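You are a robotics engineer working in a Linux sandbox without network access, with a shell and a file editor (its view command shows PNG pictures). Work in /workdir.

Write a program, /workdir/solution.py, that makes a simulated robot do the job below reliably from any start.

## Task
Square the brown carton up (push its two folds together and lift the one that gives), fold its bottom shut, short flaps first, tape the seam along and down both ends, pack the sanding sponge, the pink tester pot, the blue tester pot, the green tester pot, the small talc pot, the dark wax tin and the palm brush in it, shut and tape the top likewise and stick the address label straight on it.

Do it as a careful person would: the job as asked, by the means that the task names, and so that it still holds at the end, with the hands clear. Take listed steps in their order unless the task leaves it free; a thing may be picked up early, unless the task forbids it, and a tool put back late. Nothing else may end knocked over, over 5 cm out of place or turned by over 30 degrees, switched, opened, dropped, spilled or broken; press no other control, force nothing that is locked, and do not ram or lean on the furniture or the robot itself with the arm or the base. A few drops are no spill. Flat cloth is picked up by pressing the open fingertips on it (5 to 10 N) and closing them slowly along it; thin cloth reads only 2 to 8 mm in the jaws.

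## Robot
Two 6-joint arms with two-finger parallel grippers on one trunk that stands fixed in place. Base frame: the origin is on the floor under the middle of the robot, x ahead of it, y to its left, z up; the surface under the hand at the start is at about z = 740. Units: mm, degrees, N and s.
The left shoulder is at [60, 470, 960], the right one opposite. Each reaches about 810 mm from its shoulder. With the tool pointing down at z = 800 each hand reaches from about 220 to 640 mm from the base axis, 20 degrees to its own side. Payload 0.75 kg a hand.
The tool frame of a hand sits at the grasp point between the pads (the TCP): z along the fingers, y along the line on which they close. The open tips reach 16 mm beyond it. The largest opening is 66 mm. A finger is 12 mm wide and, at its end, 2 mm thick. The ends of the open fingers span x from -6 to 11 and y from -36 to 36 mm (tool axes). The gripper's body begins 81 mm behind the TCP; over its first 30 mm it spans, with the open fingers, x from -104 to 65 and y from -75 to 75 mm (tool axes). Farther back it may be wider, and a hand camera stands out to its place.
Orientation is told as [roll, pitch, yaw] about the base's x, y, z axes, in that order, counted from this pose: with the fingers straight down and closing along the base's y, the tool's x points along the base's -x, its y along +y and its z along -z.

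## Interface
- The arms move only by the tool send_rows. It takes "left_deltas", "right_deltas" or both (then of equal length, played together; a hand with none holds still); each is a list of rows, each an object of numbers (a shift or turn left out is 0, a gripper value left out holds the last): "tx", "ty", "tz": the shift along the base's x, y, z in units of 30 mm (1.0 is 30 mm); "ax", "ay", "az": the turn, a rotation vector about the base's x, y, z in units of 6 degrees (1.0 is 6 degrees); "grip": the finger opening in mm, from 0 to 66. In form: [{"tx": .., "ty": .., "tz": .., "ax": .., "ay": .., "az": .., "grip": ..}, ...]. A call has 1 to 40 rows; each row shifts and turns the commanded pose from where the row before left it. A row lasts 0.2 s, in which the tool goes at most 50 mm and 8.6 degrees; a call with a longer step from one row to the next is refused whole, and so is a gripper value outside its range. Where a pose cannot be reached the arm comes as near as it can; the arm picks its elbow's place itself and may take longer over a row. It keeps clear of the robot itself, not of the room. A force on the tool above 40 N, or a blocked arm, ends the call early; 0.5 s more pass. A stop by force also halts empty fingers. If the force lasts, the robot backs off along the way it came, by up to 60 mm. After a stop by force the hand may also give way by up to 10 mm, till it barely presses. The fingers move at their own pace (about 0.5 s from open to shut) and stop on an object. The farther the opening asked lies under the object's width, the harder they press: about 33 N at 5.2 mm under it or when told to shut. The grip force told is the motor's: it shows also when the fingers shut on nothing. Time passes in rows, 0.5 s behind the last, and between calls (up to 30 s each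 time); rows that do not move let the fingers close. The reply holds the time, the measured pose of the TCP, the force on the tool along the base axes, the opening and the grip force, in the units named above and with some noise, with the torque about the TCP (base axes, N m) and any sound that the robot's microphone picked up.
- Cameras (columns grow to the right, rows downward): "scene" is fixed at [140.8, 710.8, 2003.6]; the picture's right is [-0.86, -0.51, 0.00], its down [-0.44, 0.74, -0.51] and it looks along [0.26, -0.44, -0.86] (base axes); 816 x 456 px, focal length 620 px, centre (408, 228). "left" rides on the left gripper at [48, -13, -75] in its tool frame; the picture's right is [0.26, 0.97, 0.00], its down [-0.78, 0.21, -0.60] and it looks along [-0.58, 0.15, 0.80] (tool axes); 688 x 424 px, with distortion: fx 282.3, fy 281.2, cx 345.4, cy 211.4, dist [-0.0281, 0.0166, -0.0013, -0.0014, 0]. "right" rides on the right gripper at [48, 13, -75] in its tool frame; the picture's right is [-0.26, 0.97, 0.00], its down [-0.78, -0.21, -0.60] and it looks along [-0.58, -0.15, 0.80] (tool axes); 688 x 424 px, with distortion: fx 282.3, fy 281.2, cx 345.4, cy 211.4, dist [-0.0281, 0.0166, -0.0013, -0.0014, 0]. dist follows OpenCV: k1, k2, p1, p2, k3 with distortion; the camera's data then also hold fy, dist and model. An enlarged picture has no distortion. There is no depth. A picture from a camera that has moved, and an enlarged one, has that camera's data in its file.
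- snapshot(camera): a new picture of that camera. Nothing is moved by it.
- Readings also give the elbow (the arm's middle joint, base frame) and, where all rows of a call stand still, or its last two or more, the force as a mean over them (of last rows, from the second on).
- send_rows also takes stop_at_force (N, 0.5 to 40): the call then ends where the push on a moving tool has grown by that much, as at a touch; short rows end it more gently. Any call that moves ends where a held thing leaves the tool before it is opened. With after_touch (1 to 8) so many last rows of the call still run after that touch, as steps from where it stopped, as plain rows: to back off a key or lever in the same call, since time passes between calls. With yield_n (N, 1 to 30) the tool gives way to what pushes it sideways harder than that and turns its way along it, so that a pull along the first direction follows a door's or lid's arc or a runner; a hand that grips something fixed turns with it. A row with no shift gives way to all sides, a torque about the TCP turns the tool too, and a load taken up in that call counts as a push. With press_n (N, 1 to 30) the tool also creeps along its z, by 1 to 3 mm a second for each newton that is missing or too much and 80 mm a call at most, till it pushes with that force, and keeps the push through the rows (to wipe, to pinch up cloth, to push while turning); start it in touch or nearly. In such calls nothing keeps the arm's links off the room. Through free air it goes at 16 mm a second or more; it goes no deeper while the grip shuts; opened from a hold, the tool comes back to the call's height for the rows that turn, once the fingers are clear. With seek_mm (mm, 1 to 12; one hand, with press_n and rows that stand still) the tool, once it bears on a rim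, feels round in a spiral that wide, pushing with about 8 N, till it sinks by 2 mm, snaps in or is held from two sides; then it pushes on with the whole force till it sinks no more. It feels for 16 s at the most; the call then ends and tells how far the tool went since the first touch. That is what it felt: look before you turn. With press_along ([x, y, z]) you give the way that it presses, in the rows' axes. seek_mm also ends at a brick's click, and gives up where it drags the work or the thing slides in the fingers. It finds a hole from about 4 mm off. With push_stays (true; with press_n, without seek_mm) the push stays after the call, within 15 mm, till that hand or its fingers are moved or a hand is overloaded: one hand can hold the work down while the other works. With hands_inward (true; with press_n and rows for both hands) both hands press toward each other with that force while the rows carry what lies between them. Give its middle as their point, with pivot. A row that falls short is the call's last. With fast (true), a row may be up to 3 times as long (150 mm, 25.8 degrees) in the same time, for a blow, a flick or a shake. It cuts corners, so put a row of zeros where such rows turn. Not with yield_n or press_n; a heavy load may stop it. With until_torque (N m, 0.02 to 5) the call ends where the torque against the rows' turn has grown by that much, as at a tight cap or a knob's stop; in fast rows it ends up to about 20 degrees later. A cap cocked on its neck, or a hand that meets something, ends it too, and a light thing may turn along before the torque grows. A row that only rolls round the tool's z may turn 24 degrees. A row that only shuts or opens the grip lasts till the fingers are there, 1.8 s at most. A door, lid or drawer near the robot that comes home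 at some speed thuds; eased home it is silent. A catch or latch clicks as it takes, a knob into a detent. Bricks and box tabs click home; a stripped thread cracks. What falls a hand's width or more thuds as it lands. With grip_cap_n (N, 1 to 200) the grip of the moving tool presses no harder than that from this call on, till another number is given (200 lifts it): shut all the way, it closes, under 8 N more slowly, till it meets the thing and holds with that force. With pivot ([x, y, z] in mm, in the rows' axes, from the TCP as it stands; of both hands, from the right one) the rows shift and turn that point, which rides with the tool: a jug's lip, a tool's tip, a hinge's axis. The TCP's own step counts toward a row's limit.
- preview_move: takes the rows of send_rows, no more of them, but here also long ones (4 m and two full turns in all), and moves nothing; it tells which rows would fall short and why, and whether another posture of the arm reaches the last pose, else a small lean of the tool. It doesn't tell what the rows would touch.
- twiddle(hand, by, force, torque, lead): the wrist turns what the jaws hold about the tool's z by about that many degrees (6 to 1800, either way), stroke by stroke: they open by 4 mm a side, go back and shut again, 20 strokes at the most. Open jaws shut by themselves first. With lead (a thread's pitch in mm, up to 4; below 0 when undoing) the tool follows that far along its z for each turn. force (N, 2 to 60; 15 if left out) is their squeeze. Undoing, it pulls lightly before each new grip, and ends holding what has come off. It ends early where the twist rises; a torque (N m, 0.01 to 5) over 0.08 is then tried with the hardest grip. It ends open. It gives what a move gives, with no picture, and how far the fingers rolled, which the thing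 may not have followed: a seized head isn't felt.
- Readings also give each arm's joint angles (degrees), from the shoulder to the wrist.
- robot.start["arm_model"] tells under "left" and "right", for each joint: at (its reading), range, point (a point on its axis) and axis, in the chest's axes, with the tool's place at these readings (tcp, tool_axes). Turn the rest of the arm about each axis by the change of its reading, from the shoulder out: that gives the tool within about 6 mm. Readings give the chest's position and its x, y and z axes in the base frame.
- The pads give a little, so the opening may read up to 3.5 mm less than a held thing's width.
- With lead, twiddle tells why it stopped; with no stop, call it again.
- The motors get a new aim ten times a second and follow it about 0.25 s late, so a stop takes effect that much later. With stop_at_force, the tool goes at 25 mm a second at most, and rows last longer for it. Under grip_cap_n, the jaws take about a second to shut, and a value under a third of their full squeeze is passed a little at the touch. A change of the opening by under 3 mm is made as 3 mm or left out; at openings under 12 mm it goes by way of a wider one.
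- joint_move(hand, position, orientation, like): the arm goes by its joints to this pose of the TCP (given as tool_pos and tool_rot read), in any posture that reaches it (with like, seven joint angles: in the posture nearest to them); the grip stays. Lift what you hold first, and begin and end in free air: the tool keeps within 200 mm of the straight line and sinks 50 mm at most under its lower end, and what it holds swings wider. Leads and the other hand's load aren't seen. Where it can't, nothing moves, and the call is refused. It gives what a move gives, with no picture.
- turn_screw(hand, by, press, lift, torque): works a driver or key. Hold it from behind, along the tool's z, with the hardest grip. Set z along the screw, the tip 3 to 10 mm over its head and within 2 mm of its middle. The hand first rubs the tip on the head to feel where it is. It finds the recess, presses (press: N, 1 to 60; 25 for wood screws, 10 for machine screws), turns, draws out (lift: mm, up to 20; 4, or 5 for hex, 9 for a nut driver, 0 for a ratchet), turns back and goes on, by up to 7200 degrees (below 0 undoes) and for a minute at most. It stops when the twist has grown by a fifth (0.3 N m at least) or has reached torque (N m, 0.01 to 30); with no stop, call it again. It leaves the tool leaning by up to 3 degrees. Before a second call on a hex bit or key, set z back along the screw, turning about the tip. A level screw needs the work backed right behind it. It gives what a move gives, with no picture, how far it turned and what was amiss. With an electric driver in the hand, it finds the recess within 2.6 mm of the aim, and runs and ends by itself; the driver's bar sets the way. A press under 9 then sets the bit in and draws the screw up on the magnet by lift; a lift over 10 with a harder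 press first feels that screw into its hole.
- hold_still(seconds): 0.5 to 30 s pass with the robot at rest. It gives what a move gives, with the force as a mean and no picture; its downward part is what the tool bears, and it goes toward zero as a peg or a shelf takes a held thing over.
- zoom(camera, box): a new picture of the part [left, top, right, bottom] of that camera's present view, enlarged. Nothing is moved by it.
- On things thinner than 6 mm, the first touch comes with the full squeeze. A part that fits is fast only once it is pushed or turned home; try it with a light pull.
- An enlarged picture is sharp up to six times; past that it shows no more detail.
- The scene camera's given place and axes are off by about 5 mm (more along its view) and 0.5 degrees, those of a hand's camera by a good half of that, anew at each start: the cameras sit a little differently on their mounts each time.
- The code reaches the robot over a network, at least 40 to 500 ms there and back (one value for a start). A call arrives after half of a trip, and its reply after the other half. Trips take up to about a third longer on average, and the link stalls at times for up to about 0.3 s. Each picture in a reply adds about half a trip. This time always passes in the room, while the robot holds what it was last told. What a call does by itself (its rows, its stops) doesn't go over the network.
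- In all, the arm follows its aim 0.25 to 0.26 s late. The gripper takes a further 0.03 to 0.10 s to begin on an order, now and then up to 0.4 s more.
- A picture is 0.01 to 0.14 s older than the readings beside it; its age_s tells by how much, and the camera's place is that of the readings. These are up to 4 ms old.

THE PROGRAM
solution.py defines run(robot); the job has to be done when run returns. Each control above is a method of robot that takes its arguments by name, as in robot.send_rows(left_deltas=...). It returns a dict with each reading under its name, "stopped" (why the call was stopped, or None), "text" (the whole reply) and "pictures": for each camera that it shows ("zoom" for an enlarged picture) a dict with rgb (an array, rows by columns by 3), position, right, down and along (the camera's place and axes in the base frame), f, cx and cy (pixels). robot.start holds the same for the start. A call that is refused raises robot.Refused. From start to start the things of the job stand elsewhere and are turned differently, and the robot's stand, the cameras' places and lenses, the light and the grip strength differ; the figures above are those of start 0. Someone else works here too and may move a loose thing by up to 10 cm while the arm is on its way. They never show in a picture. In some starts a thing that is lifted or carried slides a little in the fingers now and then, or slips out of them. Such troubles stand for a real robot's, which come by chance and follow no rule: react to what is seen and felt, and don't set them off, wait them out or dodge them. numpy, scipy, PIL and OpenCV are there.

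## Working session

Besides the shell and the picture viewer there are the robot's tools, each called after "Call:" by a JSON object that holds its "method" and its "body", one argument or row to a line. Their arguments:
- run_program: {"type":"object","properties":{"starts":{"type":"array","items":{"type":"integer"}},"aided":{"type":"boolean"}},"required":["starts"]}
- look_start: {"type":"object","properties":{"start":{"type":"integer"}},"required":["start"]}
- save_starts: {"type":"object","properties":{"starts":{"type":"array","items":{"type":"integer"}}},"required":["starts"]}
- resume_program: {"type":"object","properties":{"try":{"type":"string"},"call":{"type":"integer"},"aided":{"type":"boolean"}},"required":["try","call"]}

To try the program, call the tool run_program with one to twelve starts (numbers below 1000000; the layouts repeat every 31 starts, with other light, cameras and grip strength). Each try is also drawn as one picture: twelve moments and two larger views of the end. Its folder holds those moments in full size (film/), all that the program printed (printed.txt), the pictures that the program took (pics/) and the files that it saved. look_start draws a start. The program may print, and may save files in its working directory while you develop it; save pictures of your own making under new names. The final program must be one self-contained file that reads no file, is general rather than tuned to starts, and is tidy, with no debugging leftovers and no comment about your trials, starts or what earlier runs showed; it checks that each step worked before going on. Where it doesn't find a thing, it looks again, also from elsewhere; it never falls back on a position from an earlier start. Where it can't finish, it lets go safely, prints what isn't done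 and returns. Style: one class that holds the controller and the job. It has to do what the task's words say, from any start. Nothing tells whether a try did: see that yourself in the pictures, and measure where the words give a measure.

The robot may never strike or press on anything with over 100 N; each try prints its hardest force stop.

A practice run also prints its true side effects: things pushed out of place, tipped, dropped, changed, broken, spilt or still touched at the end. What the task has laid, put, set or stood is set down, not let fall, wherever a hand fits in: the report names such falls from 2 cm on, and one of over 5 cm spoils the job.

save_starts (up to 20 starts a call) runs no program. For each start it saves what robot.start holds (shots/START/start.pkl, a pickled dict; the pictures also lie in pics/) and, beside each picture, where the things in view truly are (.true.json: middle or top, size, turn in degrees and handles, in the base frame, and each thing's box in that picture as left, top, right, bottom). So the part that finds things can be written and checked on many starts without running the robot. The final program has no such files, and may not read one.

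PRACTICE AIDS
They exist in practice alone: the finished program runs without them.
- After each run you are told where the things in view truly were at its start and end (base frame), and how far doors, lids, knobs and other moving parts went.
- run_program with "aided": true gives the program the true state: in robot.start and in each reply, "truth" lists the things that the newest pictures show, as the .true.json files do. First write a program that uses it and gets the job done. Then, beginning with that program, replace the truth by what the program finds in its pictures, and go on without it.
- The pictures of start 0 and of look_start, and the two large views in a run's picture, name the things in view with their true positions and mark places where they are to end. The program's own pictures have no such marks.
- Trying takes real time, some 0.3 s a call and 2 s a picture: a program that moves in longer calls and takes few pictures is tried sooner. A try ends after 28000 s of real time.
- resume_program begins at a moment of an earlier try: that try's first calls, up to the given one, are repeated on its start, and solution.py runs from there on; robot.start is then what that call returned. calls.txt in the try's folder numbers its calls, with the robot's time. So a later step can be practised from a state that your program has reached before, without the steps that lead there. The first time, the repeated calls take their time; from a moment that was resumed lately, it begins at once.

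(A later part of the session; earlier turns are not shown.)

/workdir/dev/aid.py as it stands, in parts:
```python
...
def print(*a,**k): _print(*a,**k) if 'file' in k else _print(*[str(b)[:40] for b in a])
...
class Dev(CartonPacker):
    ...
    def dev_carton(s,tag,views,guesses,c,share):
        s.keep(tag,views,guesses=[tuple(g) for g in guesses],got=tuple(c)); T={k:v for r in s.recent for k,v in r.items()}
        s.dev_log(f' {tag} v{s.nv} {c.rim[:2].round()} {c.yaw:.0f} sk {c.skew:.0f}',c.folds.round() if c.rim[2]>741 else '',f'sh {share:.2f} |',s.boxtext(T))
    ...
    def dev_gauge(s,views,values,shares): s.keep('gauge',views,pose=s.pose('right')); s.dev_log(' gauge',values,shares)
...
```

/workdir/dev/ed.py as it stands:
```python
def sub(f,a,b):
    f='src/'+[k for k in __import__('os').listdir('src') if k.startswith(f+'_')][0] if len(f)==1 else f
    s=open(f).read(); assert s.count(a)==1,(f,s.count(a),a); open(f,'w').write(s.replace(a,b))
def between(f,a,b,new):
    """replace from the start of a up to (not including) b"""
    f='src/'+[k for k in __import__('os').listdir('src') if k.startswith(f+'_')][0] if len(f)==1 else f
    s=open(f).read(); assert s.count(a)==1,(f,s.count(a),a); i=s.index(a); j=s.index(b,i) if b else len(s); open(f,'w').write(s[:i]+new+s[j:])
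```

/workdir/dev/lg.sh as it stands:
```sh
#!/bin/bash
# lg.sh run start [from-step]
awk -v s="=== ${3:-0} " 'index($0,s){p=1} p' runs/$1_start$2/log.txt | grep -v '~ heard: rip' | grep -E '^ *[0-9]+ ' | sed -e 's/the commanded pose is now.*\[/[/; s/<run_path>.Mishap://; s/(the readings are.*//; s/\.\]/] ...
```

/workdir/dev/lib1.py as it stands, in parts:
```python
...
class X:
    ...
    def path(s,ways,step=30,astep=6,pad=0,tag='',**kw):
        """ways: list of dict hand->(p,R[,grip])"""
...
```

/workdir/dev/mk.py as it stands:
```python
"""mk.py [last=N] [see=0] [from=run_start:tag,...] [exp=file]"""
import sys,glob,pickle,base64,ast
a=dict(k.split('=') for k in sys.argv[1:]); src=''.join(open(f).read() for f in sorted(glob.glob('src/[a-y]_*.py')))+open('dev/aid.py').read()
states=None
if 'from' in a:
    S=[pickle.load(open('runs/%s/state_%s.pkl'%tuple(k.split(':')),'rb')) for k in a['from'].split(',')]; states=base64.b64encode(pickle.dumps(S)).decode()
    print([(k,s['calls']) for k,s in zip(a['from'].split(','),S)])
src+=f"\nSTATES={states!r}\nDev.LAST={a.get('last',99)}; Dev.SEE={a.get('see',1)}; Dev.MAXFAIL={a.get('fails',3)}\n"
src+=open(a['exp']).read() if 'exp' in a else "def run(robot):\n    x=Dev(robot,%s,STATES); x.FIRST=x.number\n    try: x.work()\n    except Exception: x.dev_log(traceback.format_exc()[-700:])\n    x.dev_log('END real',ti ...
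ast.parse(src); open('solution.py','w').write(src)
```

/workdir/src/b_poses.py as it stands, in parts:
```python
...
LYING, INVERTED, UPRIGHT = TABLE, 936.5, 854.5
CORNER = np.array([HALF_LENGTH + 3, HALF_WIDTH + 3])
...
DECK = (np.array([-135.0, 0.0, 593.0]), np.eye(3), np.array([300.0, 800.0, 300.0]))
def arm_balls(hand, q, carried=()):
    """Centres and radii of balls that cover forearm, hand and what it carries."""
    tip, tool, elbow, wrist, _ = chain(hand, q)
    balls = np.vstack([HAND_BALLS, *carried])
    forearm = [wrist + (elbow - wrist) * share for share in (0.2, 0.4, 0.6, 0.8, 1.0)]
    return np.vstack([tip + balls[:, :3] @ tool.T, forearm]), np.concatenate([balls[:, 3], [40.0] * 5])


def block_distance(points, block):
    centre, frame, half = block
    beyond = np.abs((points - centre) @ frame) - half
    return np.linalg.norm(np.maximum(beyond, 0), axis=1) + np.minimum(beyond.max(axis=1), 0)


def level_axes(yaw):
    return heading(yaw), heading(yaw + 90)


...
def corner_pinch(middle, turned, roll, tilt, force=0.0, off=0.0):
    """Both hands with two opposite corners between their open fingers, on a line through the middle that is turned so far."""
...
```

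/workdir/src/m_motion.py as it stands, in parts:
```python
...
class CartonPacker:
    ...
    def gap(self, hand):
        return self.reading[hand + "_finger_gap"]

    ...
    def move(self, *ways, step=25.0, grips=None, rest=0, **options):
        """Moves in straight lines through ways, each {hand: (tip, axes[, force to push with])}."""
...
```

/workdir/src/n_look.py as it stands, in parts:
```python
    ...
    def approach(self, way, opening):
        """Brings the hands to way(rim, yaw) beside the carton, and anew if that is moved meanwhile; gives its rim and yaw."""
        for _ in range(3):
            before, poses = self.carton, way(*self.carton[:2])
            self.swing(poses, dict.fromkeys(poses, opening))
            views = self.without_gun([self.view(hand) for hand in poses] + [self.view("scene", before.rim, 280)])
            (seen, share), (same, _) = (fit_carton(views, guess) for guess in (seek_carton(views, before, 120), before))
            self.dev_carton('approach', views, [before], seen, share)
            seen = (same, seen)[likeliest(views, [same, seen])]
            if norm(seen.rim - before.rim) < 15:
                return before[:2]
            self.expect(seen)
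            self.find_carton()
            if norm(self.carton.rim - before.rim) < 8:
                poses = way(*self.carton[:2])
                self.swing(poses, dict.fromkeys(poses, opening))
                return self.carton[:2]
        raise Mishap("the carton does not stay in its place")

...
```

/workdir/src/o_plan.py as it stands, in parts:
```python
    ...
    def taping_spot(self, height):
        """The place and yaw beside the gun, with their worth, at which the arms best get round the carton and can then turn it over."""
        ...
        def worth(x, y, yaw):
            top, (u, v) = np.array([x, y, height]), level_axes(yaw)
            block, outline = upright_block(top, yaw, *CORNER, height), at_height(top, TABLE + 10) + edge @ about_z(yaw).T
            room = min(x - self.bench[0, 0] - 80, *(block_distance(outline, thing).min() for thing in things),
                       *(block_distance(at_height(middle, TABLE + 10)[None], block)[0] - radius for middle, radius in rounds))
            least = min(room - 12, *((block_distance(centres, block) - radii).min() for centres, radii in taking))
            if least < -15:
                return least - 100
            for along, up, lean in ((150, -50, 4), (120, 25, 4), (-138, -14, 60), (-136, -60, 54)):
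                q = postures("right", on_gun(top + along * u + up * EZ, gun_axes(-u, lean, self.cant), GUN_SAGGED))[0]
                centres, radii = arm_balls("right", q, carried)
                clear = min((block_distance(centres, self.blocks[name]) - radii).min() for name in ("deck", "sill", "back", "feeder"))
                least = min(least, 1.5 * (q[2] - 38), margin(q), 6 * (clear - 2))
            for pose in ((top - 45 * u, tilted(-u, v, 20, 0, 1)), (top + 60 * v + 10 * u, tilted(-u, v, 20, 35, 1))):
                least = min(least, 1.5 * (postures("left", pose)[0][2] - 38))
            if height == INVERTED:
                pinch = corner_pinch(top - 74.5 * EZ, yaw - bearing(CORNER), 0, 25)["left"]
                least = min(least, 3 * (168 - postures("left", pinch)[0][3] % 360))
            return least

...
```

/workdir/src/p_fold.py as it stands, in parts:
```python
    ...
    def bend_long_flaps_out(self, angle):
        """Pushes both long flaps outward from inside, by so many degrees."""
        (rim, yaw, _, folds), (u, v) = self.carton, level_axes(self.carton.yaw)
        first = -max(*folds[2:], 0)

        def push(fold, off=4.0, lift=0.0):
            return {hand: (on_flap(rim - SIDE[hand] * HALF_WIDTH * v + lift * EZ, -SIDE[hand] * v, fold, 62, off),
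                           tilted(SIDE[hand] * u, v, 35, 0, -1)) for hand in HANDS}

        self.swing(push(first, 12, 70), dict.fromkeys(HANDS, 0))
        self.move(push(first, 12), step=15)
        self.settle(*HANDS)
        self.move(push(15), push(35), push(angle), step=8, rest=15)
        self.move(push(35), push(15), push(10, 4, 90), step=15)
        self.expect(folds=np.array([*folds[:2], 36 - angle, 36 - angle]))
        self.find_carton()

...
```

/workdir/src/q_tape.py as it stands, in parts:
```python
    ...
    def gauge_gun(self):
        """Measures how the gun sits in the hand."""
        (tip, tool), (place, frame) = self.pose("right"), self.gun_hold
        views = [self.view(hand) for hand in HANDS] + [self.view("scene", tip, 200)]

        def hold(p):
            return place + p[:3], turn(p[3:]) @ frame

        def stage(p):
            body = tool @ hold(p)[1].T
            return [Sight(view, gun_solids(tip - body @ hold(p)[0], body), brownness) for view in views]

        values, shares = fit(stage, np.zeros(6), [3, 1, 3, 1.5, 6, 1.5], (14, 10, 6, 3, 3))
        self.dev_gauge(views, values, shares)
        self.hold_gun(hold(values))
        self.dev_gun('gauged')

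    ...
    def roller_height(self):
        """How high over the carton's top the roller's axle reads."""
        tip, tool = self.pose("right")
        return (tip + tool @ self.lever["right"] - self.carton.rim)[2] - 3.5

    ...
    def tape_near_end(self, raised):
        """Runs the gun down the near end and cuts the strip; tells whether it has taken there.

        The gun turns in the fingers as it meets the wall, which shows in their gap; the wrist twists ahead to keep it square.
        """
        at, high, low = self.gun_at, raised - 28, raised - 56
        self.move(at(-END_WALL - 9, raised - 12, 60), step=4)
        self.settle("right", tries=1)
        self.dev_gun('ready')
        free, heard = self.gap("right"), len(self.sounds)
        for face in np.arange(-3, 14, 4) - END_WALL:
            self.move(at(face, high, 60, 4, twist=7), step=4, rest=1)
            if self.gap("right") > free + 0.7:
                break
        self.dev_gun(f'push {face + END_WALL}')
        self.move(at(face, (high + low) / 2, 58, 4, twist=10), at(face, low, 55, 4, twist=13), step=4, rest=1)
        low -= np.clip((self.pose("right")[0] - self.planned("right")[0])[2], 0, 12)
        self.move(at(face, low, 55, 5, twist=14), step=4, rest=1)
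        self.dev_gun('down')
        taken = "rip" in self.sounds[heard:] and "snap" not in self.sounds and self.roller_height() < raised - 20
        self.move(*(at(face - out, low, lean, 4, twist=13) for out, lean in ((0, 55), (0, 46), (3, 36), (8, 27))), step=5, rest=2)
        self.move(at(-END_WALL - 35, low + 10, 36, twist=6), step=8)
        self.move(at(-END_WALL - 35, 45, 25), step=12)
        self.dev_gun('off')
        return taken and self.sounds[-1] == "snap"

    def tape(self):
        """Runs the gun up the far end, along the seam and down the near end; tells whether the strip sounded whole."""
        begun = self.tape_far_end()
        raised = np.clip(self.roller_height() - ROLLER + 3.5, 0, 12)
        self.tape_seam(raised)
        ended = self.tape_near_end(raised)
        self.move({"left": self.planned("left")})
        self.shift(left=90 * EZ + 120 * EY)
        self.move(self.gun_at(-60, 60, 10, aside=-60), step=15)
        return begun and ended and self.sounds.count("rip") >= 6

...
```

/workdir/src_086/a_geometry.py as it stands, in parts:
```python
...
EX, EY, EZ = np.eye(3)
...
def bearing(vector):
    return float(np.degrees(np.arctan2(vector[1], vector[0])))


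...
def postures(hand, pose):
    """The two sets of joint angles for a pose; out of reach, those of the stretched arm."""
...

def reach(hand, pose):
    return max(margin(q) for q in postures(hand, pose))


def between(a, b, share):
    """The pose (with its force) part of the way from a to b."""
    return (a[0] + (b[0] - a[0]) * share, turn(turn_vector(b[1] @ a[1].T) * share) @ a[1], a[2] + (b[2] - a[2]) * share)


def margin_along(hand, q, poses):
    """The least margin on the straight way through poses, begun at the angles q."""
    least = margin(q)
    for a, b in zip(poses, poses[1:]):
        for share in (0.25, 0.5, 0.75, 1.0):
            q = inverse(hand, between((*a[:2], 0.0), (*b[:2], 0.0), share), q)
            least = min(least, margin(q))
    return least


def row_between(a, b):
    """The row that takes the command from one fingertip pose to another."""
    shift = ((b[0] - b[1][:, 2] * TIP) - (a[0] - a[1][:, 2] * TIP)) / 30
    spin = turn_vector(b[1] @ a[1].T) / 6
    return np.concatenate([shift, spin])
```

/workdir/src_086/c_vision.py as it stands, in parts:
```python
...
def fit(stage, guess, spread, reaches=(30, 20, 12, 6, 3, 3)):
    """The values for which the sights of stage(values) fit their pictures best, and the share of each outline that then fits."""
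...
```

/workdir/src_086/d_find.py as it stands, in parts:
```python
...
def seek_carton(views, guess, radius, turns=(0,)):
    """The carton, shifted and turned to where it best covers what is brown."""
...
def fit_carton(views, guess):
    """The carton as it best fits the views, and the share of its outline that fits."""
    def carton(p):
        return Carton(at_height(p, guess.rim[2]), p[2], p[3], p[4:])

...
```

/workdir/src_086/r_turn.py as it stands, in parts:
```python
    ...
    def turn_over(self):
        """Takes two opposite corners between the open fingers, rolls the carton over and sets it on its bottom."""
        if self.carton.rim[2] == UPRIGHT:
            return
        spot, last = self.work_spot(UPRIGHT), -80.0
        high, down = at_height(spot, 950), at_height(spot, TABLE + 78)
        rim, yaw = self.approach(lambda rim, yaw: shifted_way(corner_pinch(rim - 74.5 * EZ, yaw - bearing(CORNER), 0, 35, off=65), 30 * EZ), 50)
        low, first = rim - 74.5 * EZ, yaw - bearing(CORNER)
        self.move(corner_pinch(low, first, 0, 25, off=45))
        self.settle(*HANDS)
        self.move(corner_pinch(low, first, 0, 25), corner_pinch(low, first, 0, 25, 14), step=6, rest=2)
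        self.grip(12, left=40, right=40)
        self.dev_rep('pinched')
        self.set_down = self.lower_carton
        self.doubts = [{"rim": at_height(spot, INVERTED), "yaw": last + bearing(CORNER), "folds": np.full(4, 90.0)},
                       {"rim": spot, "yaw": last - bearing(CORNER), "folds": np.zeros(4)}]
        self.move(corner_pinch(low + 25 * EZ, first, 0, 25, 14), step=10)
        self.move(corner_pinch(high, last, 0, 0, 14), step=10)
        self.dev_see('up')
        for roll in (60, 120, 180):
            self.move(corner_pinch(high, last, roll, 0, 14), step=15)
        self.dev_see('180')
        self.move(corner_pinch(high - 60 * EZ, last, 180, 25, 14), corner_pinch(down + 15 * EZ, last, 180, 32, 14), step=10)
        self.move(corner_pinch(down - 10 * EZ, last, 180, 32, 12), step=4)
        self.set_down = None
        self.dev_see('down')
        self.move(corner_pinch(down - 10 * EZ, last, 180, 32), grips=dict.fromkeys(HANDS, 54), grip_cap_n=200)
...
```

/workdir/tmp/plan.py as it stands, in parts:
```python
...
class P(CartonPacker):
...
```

```bash
cd /workdir && cat dev/ed.py && cat tmp/ts.py && cat src/s_pack.py src/t_label.py
```

```text
def sub(f,a,b):
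    f='src/'+[k for k in __import__('os').listdir('src') if k.startswith(f+'_')][0] if len(f)==1 else f
    s=open(f).read(); assert s.count(a)==1,(f,s.count(a),a); open(f,'w').write(s.replace(a,b))
def between(f,a,b,new):
    """replace from the start of a up to (not including) b"""
    f='src/'+[k for k in __import__('os').listdir('src') if k.startswith(f+'_')][0] if len(f)==1 else f
    s=open(f).read(); assert s.count(a)==1,(f,s.count(a),a); i=s.index(a); j=s.index(b,i) if b else len(s); open(f,'w').write(s[:i]+new+s[j:])
exec(open('tmp/plan.py').read().split("if __name__")[0])
u=EX; F=gun_axes(-u,0,8); print(-F[:,0])
def f(S):
    p=P(S); p.goods={}; out=[S,p.G[:2]]
    for H in (INVERTED,UPRIGHT):
        for p.cant in (0,4,8,11):
            w,*_=p.taping_spot(H); out.append(np.round(p.said[2:]).astype(int))
            if w>14: break
        out.append('|')
    return ' '.join(map(str,out))
from multiprocessing import Pool
with Pool(2) as Q: print('\n'.join(Q.map(f,range(20))))

    # ---- Packing ----

    def spread_flaps(self):
        """Bends all four flaps of the upright carton outward to a funnel."""
        spot = self.carry_by_short_flaps()

        def both(fold, radius=50.0):
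            return {hand: short_flap_grip(spot, -90, hand, fold, -20, radius) for hand in HANDS}

        self.move(both(-25), both(-50), step=10, rest=15)
        self.move(both(-24), step=10)
        self.grip(left=30, right=30)
        self.move(both(-24, 120), step=20)
        self.expect(folds=np.array([-24.0, -24.0, *self.carton.folds[2:]]))
        self.bend_long_flaps_out(55)

    def grasp_for(self, name, leans):
        """The left hand's best pose on one of the goods, with a lean among the given ones, and how easy it is."""
        good, found = GOODS[name], self.goods[name]

        def rated(turned, lean):
            tip = found.place - BITE * EZ + heading(turned) * (SPONGE_OFFSET if good.hue is None else 0)
            frame = tilted(heading(turned), heading(turned + 90), lean, 0, 1)
            fingers = tip + np.outer([-38, 38], frame[:, 1])
            room = min(self.room_at(fingers, name).min(), block_distance(fingers, self.blocks["carton"]).min() + 4)
            ease = self.ease("left", [backed((tip + 40 * EZ, frame), 60), (tip, frame)], 0, ("goods", "carton", "arm"))
            body = self.clearance({"left": postures("left", (tip, frame))[0]}, "goods", "arm")
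            return 0.5 * min(ease, 50) + 2 * min(room, 20) - 0.5 * abs(lean - leans[0]) + 3 * min(ease - 20, body, 0), ease, (tip, frame)

        turns = (found.yaw, found.yaw + 180) if good.hue is None else range(0, 360, 15)
        return max((rated(turned, lean) for turned in turns for lean in leans), key=lambda rating: rating[0])[1:]

    def pick(self, name, leans):
        """Lifts one of the goods with the left hand; gives its foot as seen from the fingertips."""
        good, confirmed = GOODS[name], False
        for _ in range(3):
            known, (_, grasp) = self.goods[name], self.grasp_for(name, leans)
            if margin(postures("left", grasp)[0]) < 0:
                raise Mishap(f"the {name} is out of reach")
            self.swing({"left": backed(shifted(grasp, 40 * EZ), 40)}, {"left": 66})
            self.move({"left": shifted(grasp, 42 * EZ)})
            seen = spot_good(name, [self.view("left")], known.place, 60, self.may_hold_goods)
            self.dev_found(name, seen)
            clear = norm(seen.place - known.place) < 22 and seen.score > 0.2
            if clear or confirmed:
                break
            self.shift(left=50 * EZ)
            self.find_good(name)
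            confirmed = norm(self.goods[name].place - known.place) < 8
        else:
            raise Mishap(f"the {name} is not where it seems to be")
        across, off = grasp[1][:, 1], (seen.place - known.place) * clear
        off = off if grasp[1][2, 2] < -0.85 else across * (off @ across)
        grasp, self.goods[name] = shifted(grasp, off), known._replace(place=known.place + off)
        self.move({"left": shifted(grasp, 27 * EZ)})
        self.settle("left")
        self.move({"left": grasp}, step=10)
        self.settle("left", tries=1)
        self.grip(18, left=0)
        tip, tool = self.pose("left")
        hold = tool.T @ (at_height(self.goods[name].place, TABLE) - tip) * [1, 0, 1]
        self.carried["left"] = [np.array([[*(hold + tool.T @ EZ * good.height / 2), 54.0 if good.hue is None else 36.0]])]
        self.set_down = lambda: self.put_down(name, grasp)
        self.shift(left=110 * EZ)
        self.dev_rep(name, 'left')
        self.check_held(name)
        return hold

    def check_held(self, name):
        if self.gap("left") < 0.55 * GOODS[name].width:
            self.unburden()
            self.find_good(name)
            raise Mishap(f"the {name} is not in the hand")

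    def put_down(self, name, grasp):
        """Stands what the left hand holds on the bench, with the hand at this pose."""
        self.swing({"left": shifted(grasp, 90 * EZ)})
        self.move({"left": shifted(grasp, 14 * EZ)}, step=15)
        self.settle("left")
        self.move({"left": shifted(grasp, -2 * EZ)}, step=4, rest=1)
        self.grip(left=GOODS[name].width + 10)
        self.unburden()
        self.move({"left": shifted(grasp, 35 * EZ)}, {"left": backed(shifted(grasp, 60 * EZ), 40)}, step=12)

    def draw_nearer(self, name):
        """Slides one of the goods toward the left shoulder under the fingertips."""
        top = self.goods[name].place
        pull = unit(at_height(SHOULDER["left"] - top, 0))
        self.hover_to_dab(top)
        self.move(dab(top + 10 * EZ), step=15)
        self.settle("left", tries=1)
        self.move(dab(top - 2 * EZ, 5), dab(top - 2 * EZ + 70 * pull, 5), dab(top + 70 * pull + 90 * EZ), step=8)
        self.find_good(name)

    def relocate(self, name):
        """Moves one of the goods to a free place that the left hand reaches well."""
        leans = (10, -10, 25, -25, 38, -38, 50, -50)
        if GOODS[name].hue is None and self.grasp_for(name, leans)[0] < -8:
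            self.draw_nearer(name)
        self.pick(name, leans)
        found, (tip, frame) = self.goods[name], shifted(self.planned("left"), -110 * EZ)
        places = np.array([(x, y, found.place[2]) for x in np.arange(max(self.bench[0, 0] + 45, 235), self.bench[1, 0] - 75, 12)
                           for y in np.arange(self.bench[1, 1] - 500, self.bench[1, 1] - 25, 12)])
        options = []
        for spin in range(0, 360, 30):
            parts = discs(name, Found(places, found.yaw + spin, 0))
            room = np.min([np.minimum(self.room_at(middles, name), 3 * (self.out_of_the_way(middles) - radius) + 20 + radius) - radius
                           for middles, radius in parts], axis=0)
            worth = np.minimum(room, 34) - 0.05 * np.abs(np.linalg.norm((places - SHOULDER["left"])[:, :2], axis=1) - 340)
            for k in np.argsort(-worth)[:40:5]:
                pose = (places[k] + about_z(spin) @ (tip - found.place), about_z(spin) @ frame)
                fingers = pose[0] + np.outer([-1, 1], pose[1][:, 1]) * (GOODS[name].width / 2 + 10)
                ease = self.ease("left", [shifted(pose, 90 * EZ), pose], 0, ("goods", "arm"))
                options.append((worth[k] + 0.1 * min(ease, 50) + 3 * min(ease - 20, 0) + 2 * min(self.room_at(fingers, name).min() - 15, 0),
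                                Found(places[k], found.yaw + spin, found.score), pose))
        _, self.goods[name], pose = max(options, key=lambda option: option[0])
        self.dev_log('relocate', name, found.place, self.goods[name].place, _)
        self.put_down(name, pose)

    def pack(self, name):
        good = GOODS[name]
        leans = good.lean + np.array([0, -10, 10])
        if self.grasp_for(name, leans)[0] < 14:
            self.relocate(name)
        hold = self.pick(name, leans)
        self.find_carton(hands=("right",))
        rim, yaw = self.carton[:2]
        u, v = level_axes(yaw)
        camera, across = level_axes(yaw + good.camera)
        inward = across * (-1 if (good.place[0] * u + good.place[1] * v) @ across > 0 else 1)
        frame = tilted(camera, inward, good.lean, good.tilt, 1)

        def at(place, height):
            foot = at_height(rim + place[0] * u + place[1] * v, FLOOR + good.width / 2 * cos_sin(good.tilt)[1] + height)
            return {"left": (foot - frame @ hold, frame)}

        homeward = unit(at_height(SHOULDER["left"] - rim, 0))
        above = {"left": (at_height(at(good.entry, 110)["left"][0], 1000), turn(np.cross(EZ, homeward) * 15) @ frame)}
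        self.swing(above)
        self.check_held(name)
        self.move(at(good.entry, 110), at(good.entry, 60), step=18)
        self.settle("left", tries=1)
        self.move(at(good.entry, 7), step=10)
        self.move(at(good.place, 6), at(good.place, 1), step=6)
        self.dev_rep('placed', 'left')
        self.grip(left=good.width + 8)
        self.unburden()
        del self.goods[name]
        self.move({"left": backed(at(good.place, 4)["left"], 30)}, step=8)
        self.move(at(good.entry, 110), above, step=18)
        self.dev_contents()

    def gather(self):
        """Pushes the tall goods together in the carton's middle with the open fingers."""
        self.find_carton(hands=("right",))
        u, v = level_axes(self.carton.yaw)

        def at(along, z, lean):
            return {"left": (at_height(self.carton.rim + along * u, z), tilted(u, v, lean, 0, -1))}

        self.swing(at(-10, 990, -15), {"left": 58})
        self.move(at(-30, 890, 0), at(-80, 825, 24), step=18)
        self.settle("left", tries=1)
        self.move(at(-84, 768, 26), at(-46, 768, 8), at(-56, 775, 12), step=7)
        self.move(at(-45, 830, 5), at(-30, 890, 0), at(-10, 990, -15), step=18)
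        self.dev_contents()
        self.find_carton()

    # ---- Labelling ----

    def label_plan(self):
        """The pitch and slant at which to nip the label, and the yaw along the seam at which to lay it."""
        def worth(pitch, slant, yaw):
            ahead, along = heading(self.label.yaw), heading(yaw)
            peeling = [label_grip(self.label.place - back * ahead + up * EZ, self.label.yaw, pitch, slant) for back, up in ((66, 0), (120, 70), (120, 120))]
            laying = [label_grip(self.carton.rim - back * along + up * EZ, yaw, 24, slant) for back, up in ((60, 18), (45, 80), (110, 40))]
            return min(25, self.ease("right", peeling, 1, ("goods", "feeder", "arm")) + 10,
                       self.ease("right", laying, 1, ("goods", "carton", "arm"))) - abs(slant) / 8 - pitch / 3

        plan = max(product((25, 32, 39, 46), range(-45, 46, 5), (self.carton.yaw, self.carton.yaw + 180)), key=lambda plan: worth(*plan))
        self.dev_log('label plan', plan, worth(*plan))
        return plan

    def peel_label(self, pitch, slant):
        """Takes the label by the end that overhangs its feeder and draws it off."""
        middle, yaw, _ = self.label

        def nip(back, up=0.0):
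            return {"right": label_grip(middle - (LABEL_HALF - 11 + back) * heading(yaw) + up * EZ, yaw, pitch, slant)}

        self.swing(nip(45, 60), {"right": 30}, posture=1)
        self.move(nip(28), step=15)
        self.settle("right")
        self.dev_see('before', middle, 120)
        self.move(nip(0), step=6)
        self.settle("right", tries=1)
        self.grip(right=0)
        self.dev_see('held', middle, 120)
        self.move(nip(35, 18), nip(75, 70), step=5)
        self.move(nip(75, 120), step=12)
        self.dev_see('peeled', middle + [-100, 0, 80], 170)

    def lay_label(self):
        """Lays the label, free end first, along the seam, presses that end on and lets go."""
        self.find_label(self.label.place)
        pitch, slant, yaw = self.label_plan()
        self.peel_label(pitch, slant)
        ahead = heading(yaw)
        top = self.carton.rim + 3.5 * EZ - 0.5 * abs(slant) * ahead

        def nip(along, up):
            return {"right": label_grip(top + along * ahead + up * EZ, yaw, 24, slant)}

        self.swing(nip(-30, 130), posture=1)
        self.move(nip(-30, 75), step=15)
        self.settle("right")
        self.move(nip(-32, 50), nip(-38, 30), nip(-43, 14), step=6)
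        self.dev_see('laid', top, 170)
        end = top + 35 * ahead
        self.hover_to_dab(end)
        self.move(dab(end), dab(end, 10), step=6, rest=2)
        self.dev_see('pressed', top, 170)
        self.grip(right=12)
        self.move(nip(-75, 12), step=4)
        self.move(nip(-105, 35))
        self.move(dab(end), dab(end + 20 * EZ), step=8)
        self.shift(left=70 * EZ + 110 * EY)
        self.park("left")
        self.move(nip(-110, 80))
        self.park("right")
        self.hover_to_dab(top)
        for along in (5, -22, -48):
            self.dab_at(top + along * ahead)
        self.shift(left=70 * EZ + 60 * EY)

    def dab_at(self, point):
        self.move(dab(point + 20 * EZ), dab(point), dab(point, 8), dab(point), dab(point + 20 * EZ), step=8)

    def label_on_carton(self):
        """The label, if it lies on the carton's top."""
        views = self.find_carton()
        top, frame = self.carton.rim + 3.5 * EZ, about_z(self.carton.yaw)
        found = spot_label(views, top, 150, self.carton.yaw)
        self.dev_label(views, found)
        return found if found.score > 0.25 and np.all(np.abs((found.place - top) @ frame)[:2] < CORNER - [45, 30]) else None

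    def stick_label(self):
        """Lays the label on the carton and dabs it down all round."""
        found = self.label_on_carton()
        if found is None:
            self.lay_label()
            found = self.label_on_carton()
        if found is None:
            raise Mishap("the label is not on the carton")
        points = [found.place + about_z(found.yaw) @ [along, aside, 0]
                  for along, aside in ((-46, 0), (-46, 27), (0, 27), (46, 27), (46, 0), (46, -27), (0, -27), (-46, -27))]
        self.hover_to_dab(points[0])
        for point in points:
            self.dab_at(point)
        self.shift(left=70 * EZ + 60 * EY)
        self.dev_see('done', found.place, 170)
        if abs(found.yaw - self.carton.yaw) > 10:
            raise Mishap("the label is crooked")
```

```bash
cd /workdir && sed -n 26,46p src/p_fold.py; dev/lg.sh 087 38 4 | grep -E "roller|taped|LET GO|tape seen" | head -24; cat dev/dryall.sh
```

```text
    def push_folds(self):
        """Pushes the two folds together, lifts the one that gives and bends the walls past square."""
        start = self.carton.skew if self.carton.skew > 6 else 2.0

        def folds(rim, yaw, angle, slide=0.0):
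            u, v = level_axes(yaw)
            front = rim - 30 * v + (slide - HALF_WIDTH * cos_sin(start)[0]) * u
            return front - 124 * u, front + 122 * u + 170 * (cos_sin(angle)[0] * u + cos_sin(angle)[1] * EZ * (angle > 3))

        def beside(rim, yaw, up=70.0):
            (u, v), (left, right) = level_axes(yaw), folds(rim, yaw, start)
            return {"left": (left - 15 * u + up * EZ, axes(leaning(u, 14), u)), "right": (right + 16 * u + up * EZ, tilted(-v, u, 8, 10, 1))}

        rim, yaw = self.approach(beside, 0)
        u, v = level_axes(yaw)
        self.move(beside(rim, yaw, 14), step=15)
        self.settle(*HANDS)
        self.touch_down(beside(rim, yaw, 0))

        def push(force, angle, slide=0.0, lean=14.0, roll=0.0, lift=0.0):
            left, right = folds(rim, yaw, angle, slide)
 357 !! LET GO a short flap has sprung up again ['seal', 'tuck_short_flaps']
 503 gauged roller [159 12 -44] err [-1 1 -0] g21.8/33 TRUE 158,-43 lean 10/9 yt 46,10 box [1 0] p77
 510 press roller [126 2 -60] err [-0 2 -8] g22.1/33 TRUE 134,-64 lean 7/4 yt 44,7 box [1 0] p78
 517 above roller [107 0 26] err [3 0 -1] g21.8/33 TRUE 107,22 lean 4/4 yt 54,7 box [2 0] p79
 523 50 roller [64 2 15] err [14 -3 2] g21.8/33 TRUE 64,11 lean 13/13 yt 24,5 box [2 0] p80
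 549 ready roller [-145 1 -2] err [-1 1 4] g21.8/33 TRUE -150,-2 lean 60/60 yt 1,5 box [2 -1] p81
 556 push 13.0 roller [-130 3 2] err [-19 7 10] g21.8/33 TRUE -134,3 lean 66/67 yt 2,2 box [2 -1] p82
 560 down roller [-132 9 -1] err [-33 15 33] g21.8/34 TRUE -135,0 lean 68/69 yt 4,-2 box [2 -1] p83
 571 off roller [-172 2 44] err [-2 2 -1] g21.8/33 TRUE -183,45 lean 24/26 yt -12,-4 box [3 -2] p84
 596 taped False ['rip', 'rip', 'rip', 'rip', 'rip', 'snap']
 602 tape seen [0.2 0 nan]
 602 !! LET GO the tape has not taken ['seal']
 653 gauged roller [165 12 -44] err [1 1 0] g21.8/33 TRUE 163,-43 lean 10/11 yt 43,10 box [1 -2] p102
 661 press roller [131 0 -59] err [0 0 -7] g22.1/33 TRUE 135,-57 lean 6/5 yt 48,7 box [1 -2] p103
 668 above roller [107 -0 27] err [1 -0 -0] g21.8/33 TRUE 105,28 lean 3/4 yt 61,8 box [1 -2] p104
 674 50 roller [55 0 9] err [5 -5 -3] g21.8/33 TRUE 51,12 lean 11/12 yt 32,7 box [1 -1] p105
 700 ready roller [-146 -0 -8] err [-1 -0 4] g21.8/33 TRUE -152,-6 lean 60/60 yt 4,6 box [1 -1] p106
 707 push 13.0 roller [-126 -2 -22] err [-15 1 -9] g22.1/33 TRUE -140,-27 lean 61/65 yt 3,3 box [1 -0] p107
 710 down roller [-115 -2 -38] err [-17 4 -11] g23.0/33 TRUE -139,-53 lean 56/63 yt -1,1 box [1 -0] p108
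 720 off roller [-170 2 42] err [1 2 -3] g23.2/33 TRUE -202,40 lean 17/26 yt 2,3 box [2 -0] p109
 746 taped True ['rip', 'rip', 'rip', 'rip', 'rip', 'rip', 'rip', 'rip', 'rip', 'rip', 'rip', 'snap']
 752 tape seen [0.2 0.2 nan]
#!/bin/bash
[ -z "$NORUN" ] && echo "$@" | tr ' ' '\n' | xargs -P 2 -I{} sh -c 'python3 dev/fake.py {} > tmp/dry{}.txt 2>&1'
for s in "$@"; do echo "#$s $(sed 's/[0-9.]* [0-9]* [a-z ]*; //g' tmp/dry$s.txt | grep -v "reloc\|'stand'\|taped\|tape seen\|tilt\|label seen" | sed -e 's/\[.persist., .persist.,//; s/\(\.[0-9]\)[0-9]*/\1/g; s/taping spot/ts/; s/label plan/lp/; s/  */ /g; s/calls.*//' | tr '\n' '|' | cut -c1-400)"; done
```

```bash
cd /workdir && cp -r src src_087 && cat > tmp/e.py <<'E'
import sys; sys.path.insert(0,'dev')
from ed import *
sub('q','''        free, heard = self.gap("right"), len(self.sounds)
''','''        free = self.gap("right")
''')
sub('q','''        taken = "rip" in self.sounds[heard:] and "snap" not in self.sounds and self.roller_height() < raised - 20
''','''        taken = "snap" not in self.sounds and self.roller_height() < raised - 20
''')
sub('q','''self.sounds.count("rip") >= 6''','''self.sounds.count("rip") >= 7''')
sub('o','''                pinch = corner_pinch(top - 74.5 * EZ, yaw - bearing(CORNER), 0, 25)["left"]
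                least = min(least, 3 * (168 - postures("left", pinch)[0][3] % 360))
''','''                q = postures("left", corner_pinch(top - 74.5 * EZ, yaw - bearing(CORNER), 0, 25, off=28)["left"])[0]
                centres, radii = arm_balls("left", q)
                least = min(least, 3 * (168 - q[3] % 360), 2 * ((block_distance(centres, DECK) - radii).min() - 14))
''')
sub('r','''0, 35, off=65), 30 * EZ), 50)''','''0, 35, off=65), 45 * EZ), 50)''')
sub('r','''        self.move(corner_pinch(low, first, 0, 25, off=45))
''','''        self.move(corner_pinch(low + 25 * EZ, first, 0, 28, off=45), corner_pinch(low, first, 0, 25, off=28))
''')
sub('r','''        self.move(corner_pinch(low + 25 * EZ, first, 0, 25, 14), step=10)
        self.move(corner_pinch(high, last, 0, 0, 14), step=10)
''','''        self.move(corner_pinch(low + 25 * EZ, first, 0, 25, 14), step=10, patience=2)
        self.move(corner_pinch(high, last, 0, 0, 14), step=10, patience=2)
''')
between('a','def reach(hand, pose):','def between(a, b, share):','')
between('a','def margin_along(hand, q, poses):','def row_between(a, b):','')
E
grep -n "reach(\|margin_along" src/*.py dev/aid.py dev/fake.py | grep -v "^src/a_"; python3 tmp/e.py && cat > tmp/ts.py <<'E'
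exec(open('tmp/plan.py').read().split("if __name__")[0])
def f(S):
    p=P(S); p.goods={}; out=[S,p.G[:2]]
    for H in (INVERTED,):
        for p.cant in (0,4,8):
            w,*_=p.taping_spot(H); out.append(np.round(p.said[1:]).astype(int))
            if w>8: break
        out.append('|')
    return ' '.join(map(str,out))
from multiprocessing import Pool
with Pool(2) as Q: print('\n'.join(Q.map(f,range(20))))
E
time python3 tmp/ts.py
```

```text
0 [ 513. -322.] [  0 410 -70 -35  22] |
1 [ 378. -373.] [  0 365 -78 -33  31] |
2 [ 393. -373.] [  0 373 -70 -32  32] |
3 [ 413. -272.] [  0 365 -40 -30  19] |
4 [ 386. -324.] [  0 373 -70 -32  32] |
5 [ 439. -227.] [  0 365 -18 -28   6] [  4 380  -2 -27  16] |
6 [ 389. -378.] [  0 365 -78 -33  31] |
7 [ 414. -171.] [  0 328 -10 -43 -32] [  4 373  35 -25  -5] [  8 388  42 -25   6] |
8 [ 414. -221.] [  0 373 -10 -27   0] [  4 380   5 -27  13] |
9 [ 460. -230.] [  0 365 -33 -30  14] |
10 [ 474. -282.] [  0 380 -63 -32  29] |
11 [ 472. -327.] [  0 380 -70 -32  31] |
12 [ 486. -223.] [  0 380 -33 -30  16] |
13 [ 514. -221.] [  0 402 -40 -32  10] |
14 [ 464. -221.] [  0 365 -32 -30  13] |
15 [ 486. -233.] [  0 380 -40 -30  19] |
16 [ 461. -326.] [  0 373 -70 -32  32] |
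17 [ 429. -275.] [  0 373 -40 -30  21] |
18 [ 415. -329.] [  0 373 -70 -32  32] |
19 [ 343. -274.] [  0 372 -47 -30  26] |
real	0m22.527s
user	0m43.238s
sys	0m0.059s
```

```bash
cd /workdir && cat > dev/final.py <<'E'
"""Builds the tidy file."""
import glob,ast,re,sys
src=''.join(open(f).read() for f in sorted(glob.glob('src/[a-y]_*.py')))
src=''.join(l for l in src.splitlines(True) if 'self.dev_' not in l)
tree=ast.parse(src)
out=sys.argv[1] if len(sys.argv)>1 else 'solution.py'
open(out,'w').write(src)
names=[n.name for n in ast.walk(tree) if isinstance(n,ast.FunctionDef)]+[t.id for n in tree.body if isinstance(n,ast.Assign) for k in n.targets for t in ast.walk(k) if isinstance(t,ast.Name)]
print('unused',[n for n in names if len(re.findall(r'\b'+n+r'\b',src))<2])
for fn in ast.walk(tree):
    if isinstance(fn,ast.FunctionDef):
        st={n.id for n in ast.walk(fn) if isinstance(n,ast.Name) and isinstance(n.ctx,ast.Store)}; ld={n.id for n in ast.walk(fn) if isinstance(n,ast.Name) and isinstance(n.ctx,ast.Load)}
        un=(st|{a.arg for a in fn.args.args})-ld-{'_','self'}
        if un: print(fn.name,un)
print(len(src.splitlines()),'lines; longest',max(map(len,src.splitlines())), 'dev' in src)
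E
python3 dev/final.py tmp/final.py
```

```text
unused ['run', '__init__']
approach {'share'}
bend_long_flaps_out {'yaw'}
gauge_gun {'shares'}
2124 lines; longest 158 False
```

```bash
cd /workdir && cat > tmp/e.py <<'E'
import sys; sys.path.insert(0,'dev')
from ed import *
sub('n','''            (seen, share), (same, _) = (fit_carton(views, guess) for guess in (seek_carton(views, before, 120), before))
            self.dev_carton('approach', views, [before], seen, share)
''','''            seen, same = (fit_carton(views, guess)[0] for guess in (seek_carton(views, before, 120), before))
            self.dev_carton('approach', views, [before], seen, 0)
''')
sub('p','''        (rim, yaw, _, folds), (u, v) = self.carton, level_axes(self.carton.yaw)
        first = -max(''','''        rim, yaw, _, folds = self.carton
        (u, v), first = level_axes(yaw), -max(''')
sub('q','''        values, shares = fit(stage, np.zeros(6), [3, 1, 3, 1.5, 6, 1.5], (14, 10, 6, 3, 3))
        self.dev_gauge(views, values, shares)
''','''        values, _ = fit(stage, np.zeros(6), [3, 1, 3, 1.5, 6, 1.5], (14, 10, 6, 3, 3))
        self.dev_gauge(views, values, _)
''')
E
python3 tmp/e.py && python3 dev/final.py tmp/final.py && python3 dev/mk.py see=99 sec=3200 fails=6 && timeout 200 dev/dryall.sh 7 2 ; tail -3 tmp/dry7.txt | cut -c1-300
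```

```text
unused ['run', '__init__']
2124 lines; longest 158 False
#7  311 ts 0 328 -10 -43 -31.5| 311 ts 4 373 35 -25 -4.7| 311 ts 8 388 42 -25 5.6| 311 slant 0 11.8| 329 !! limit right [ 54.2 46.5 17. 0. 116.6 79.2] ['seal', 'shut_long_flaps', 'take_long_flaps', 'move']| 886 ts 0 402 28 -25 -2.5| 886 ts 4 417 35 -25 8.1| 886 slant -10 29.3|1062 lp (39, 45, 155.0) -1.2|END 1205.9 |
#2  320 ts 0 373 -70 -32 31.9| 320 slant 20 33| 874 ts 0 418 -85 -37 24.4| 874 slant 20 33|1052 lp (32, 25, 143.0) 9.8|END 1209.0 |
 886 slant -10 29.383158177112023
1052.3 16 stick t; 1062 label plan (39, 45, 155.0) -1.2713917222323516
1194.1 17 put the; END 1205.9 calls 528 pics 140 cpu 15.145047856
```

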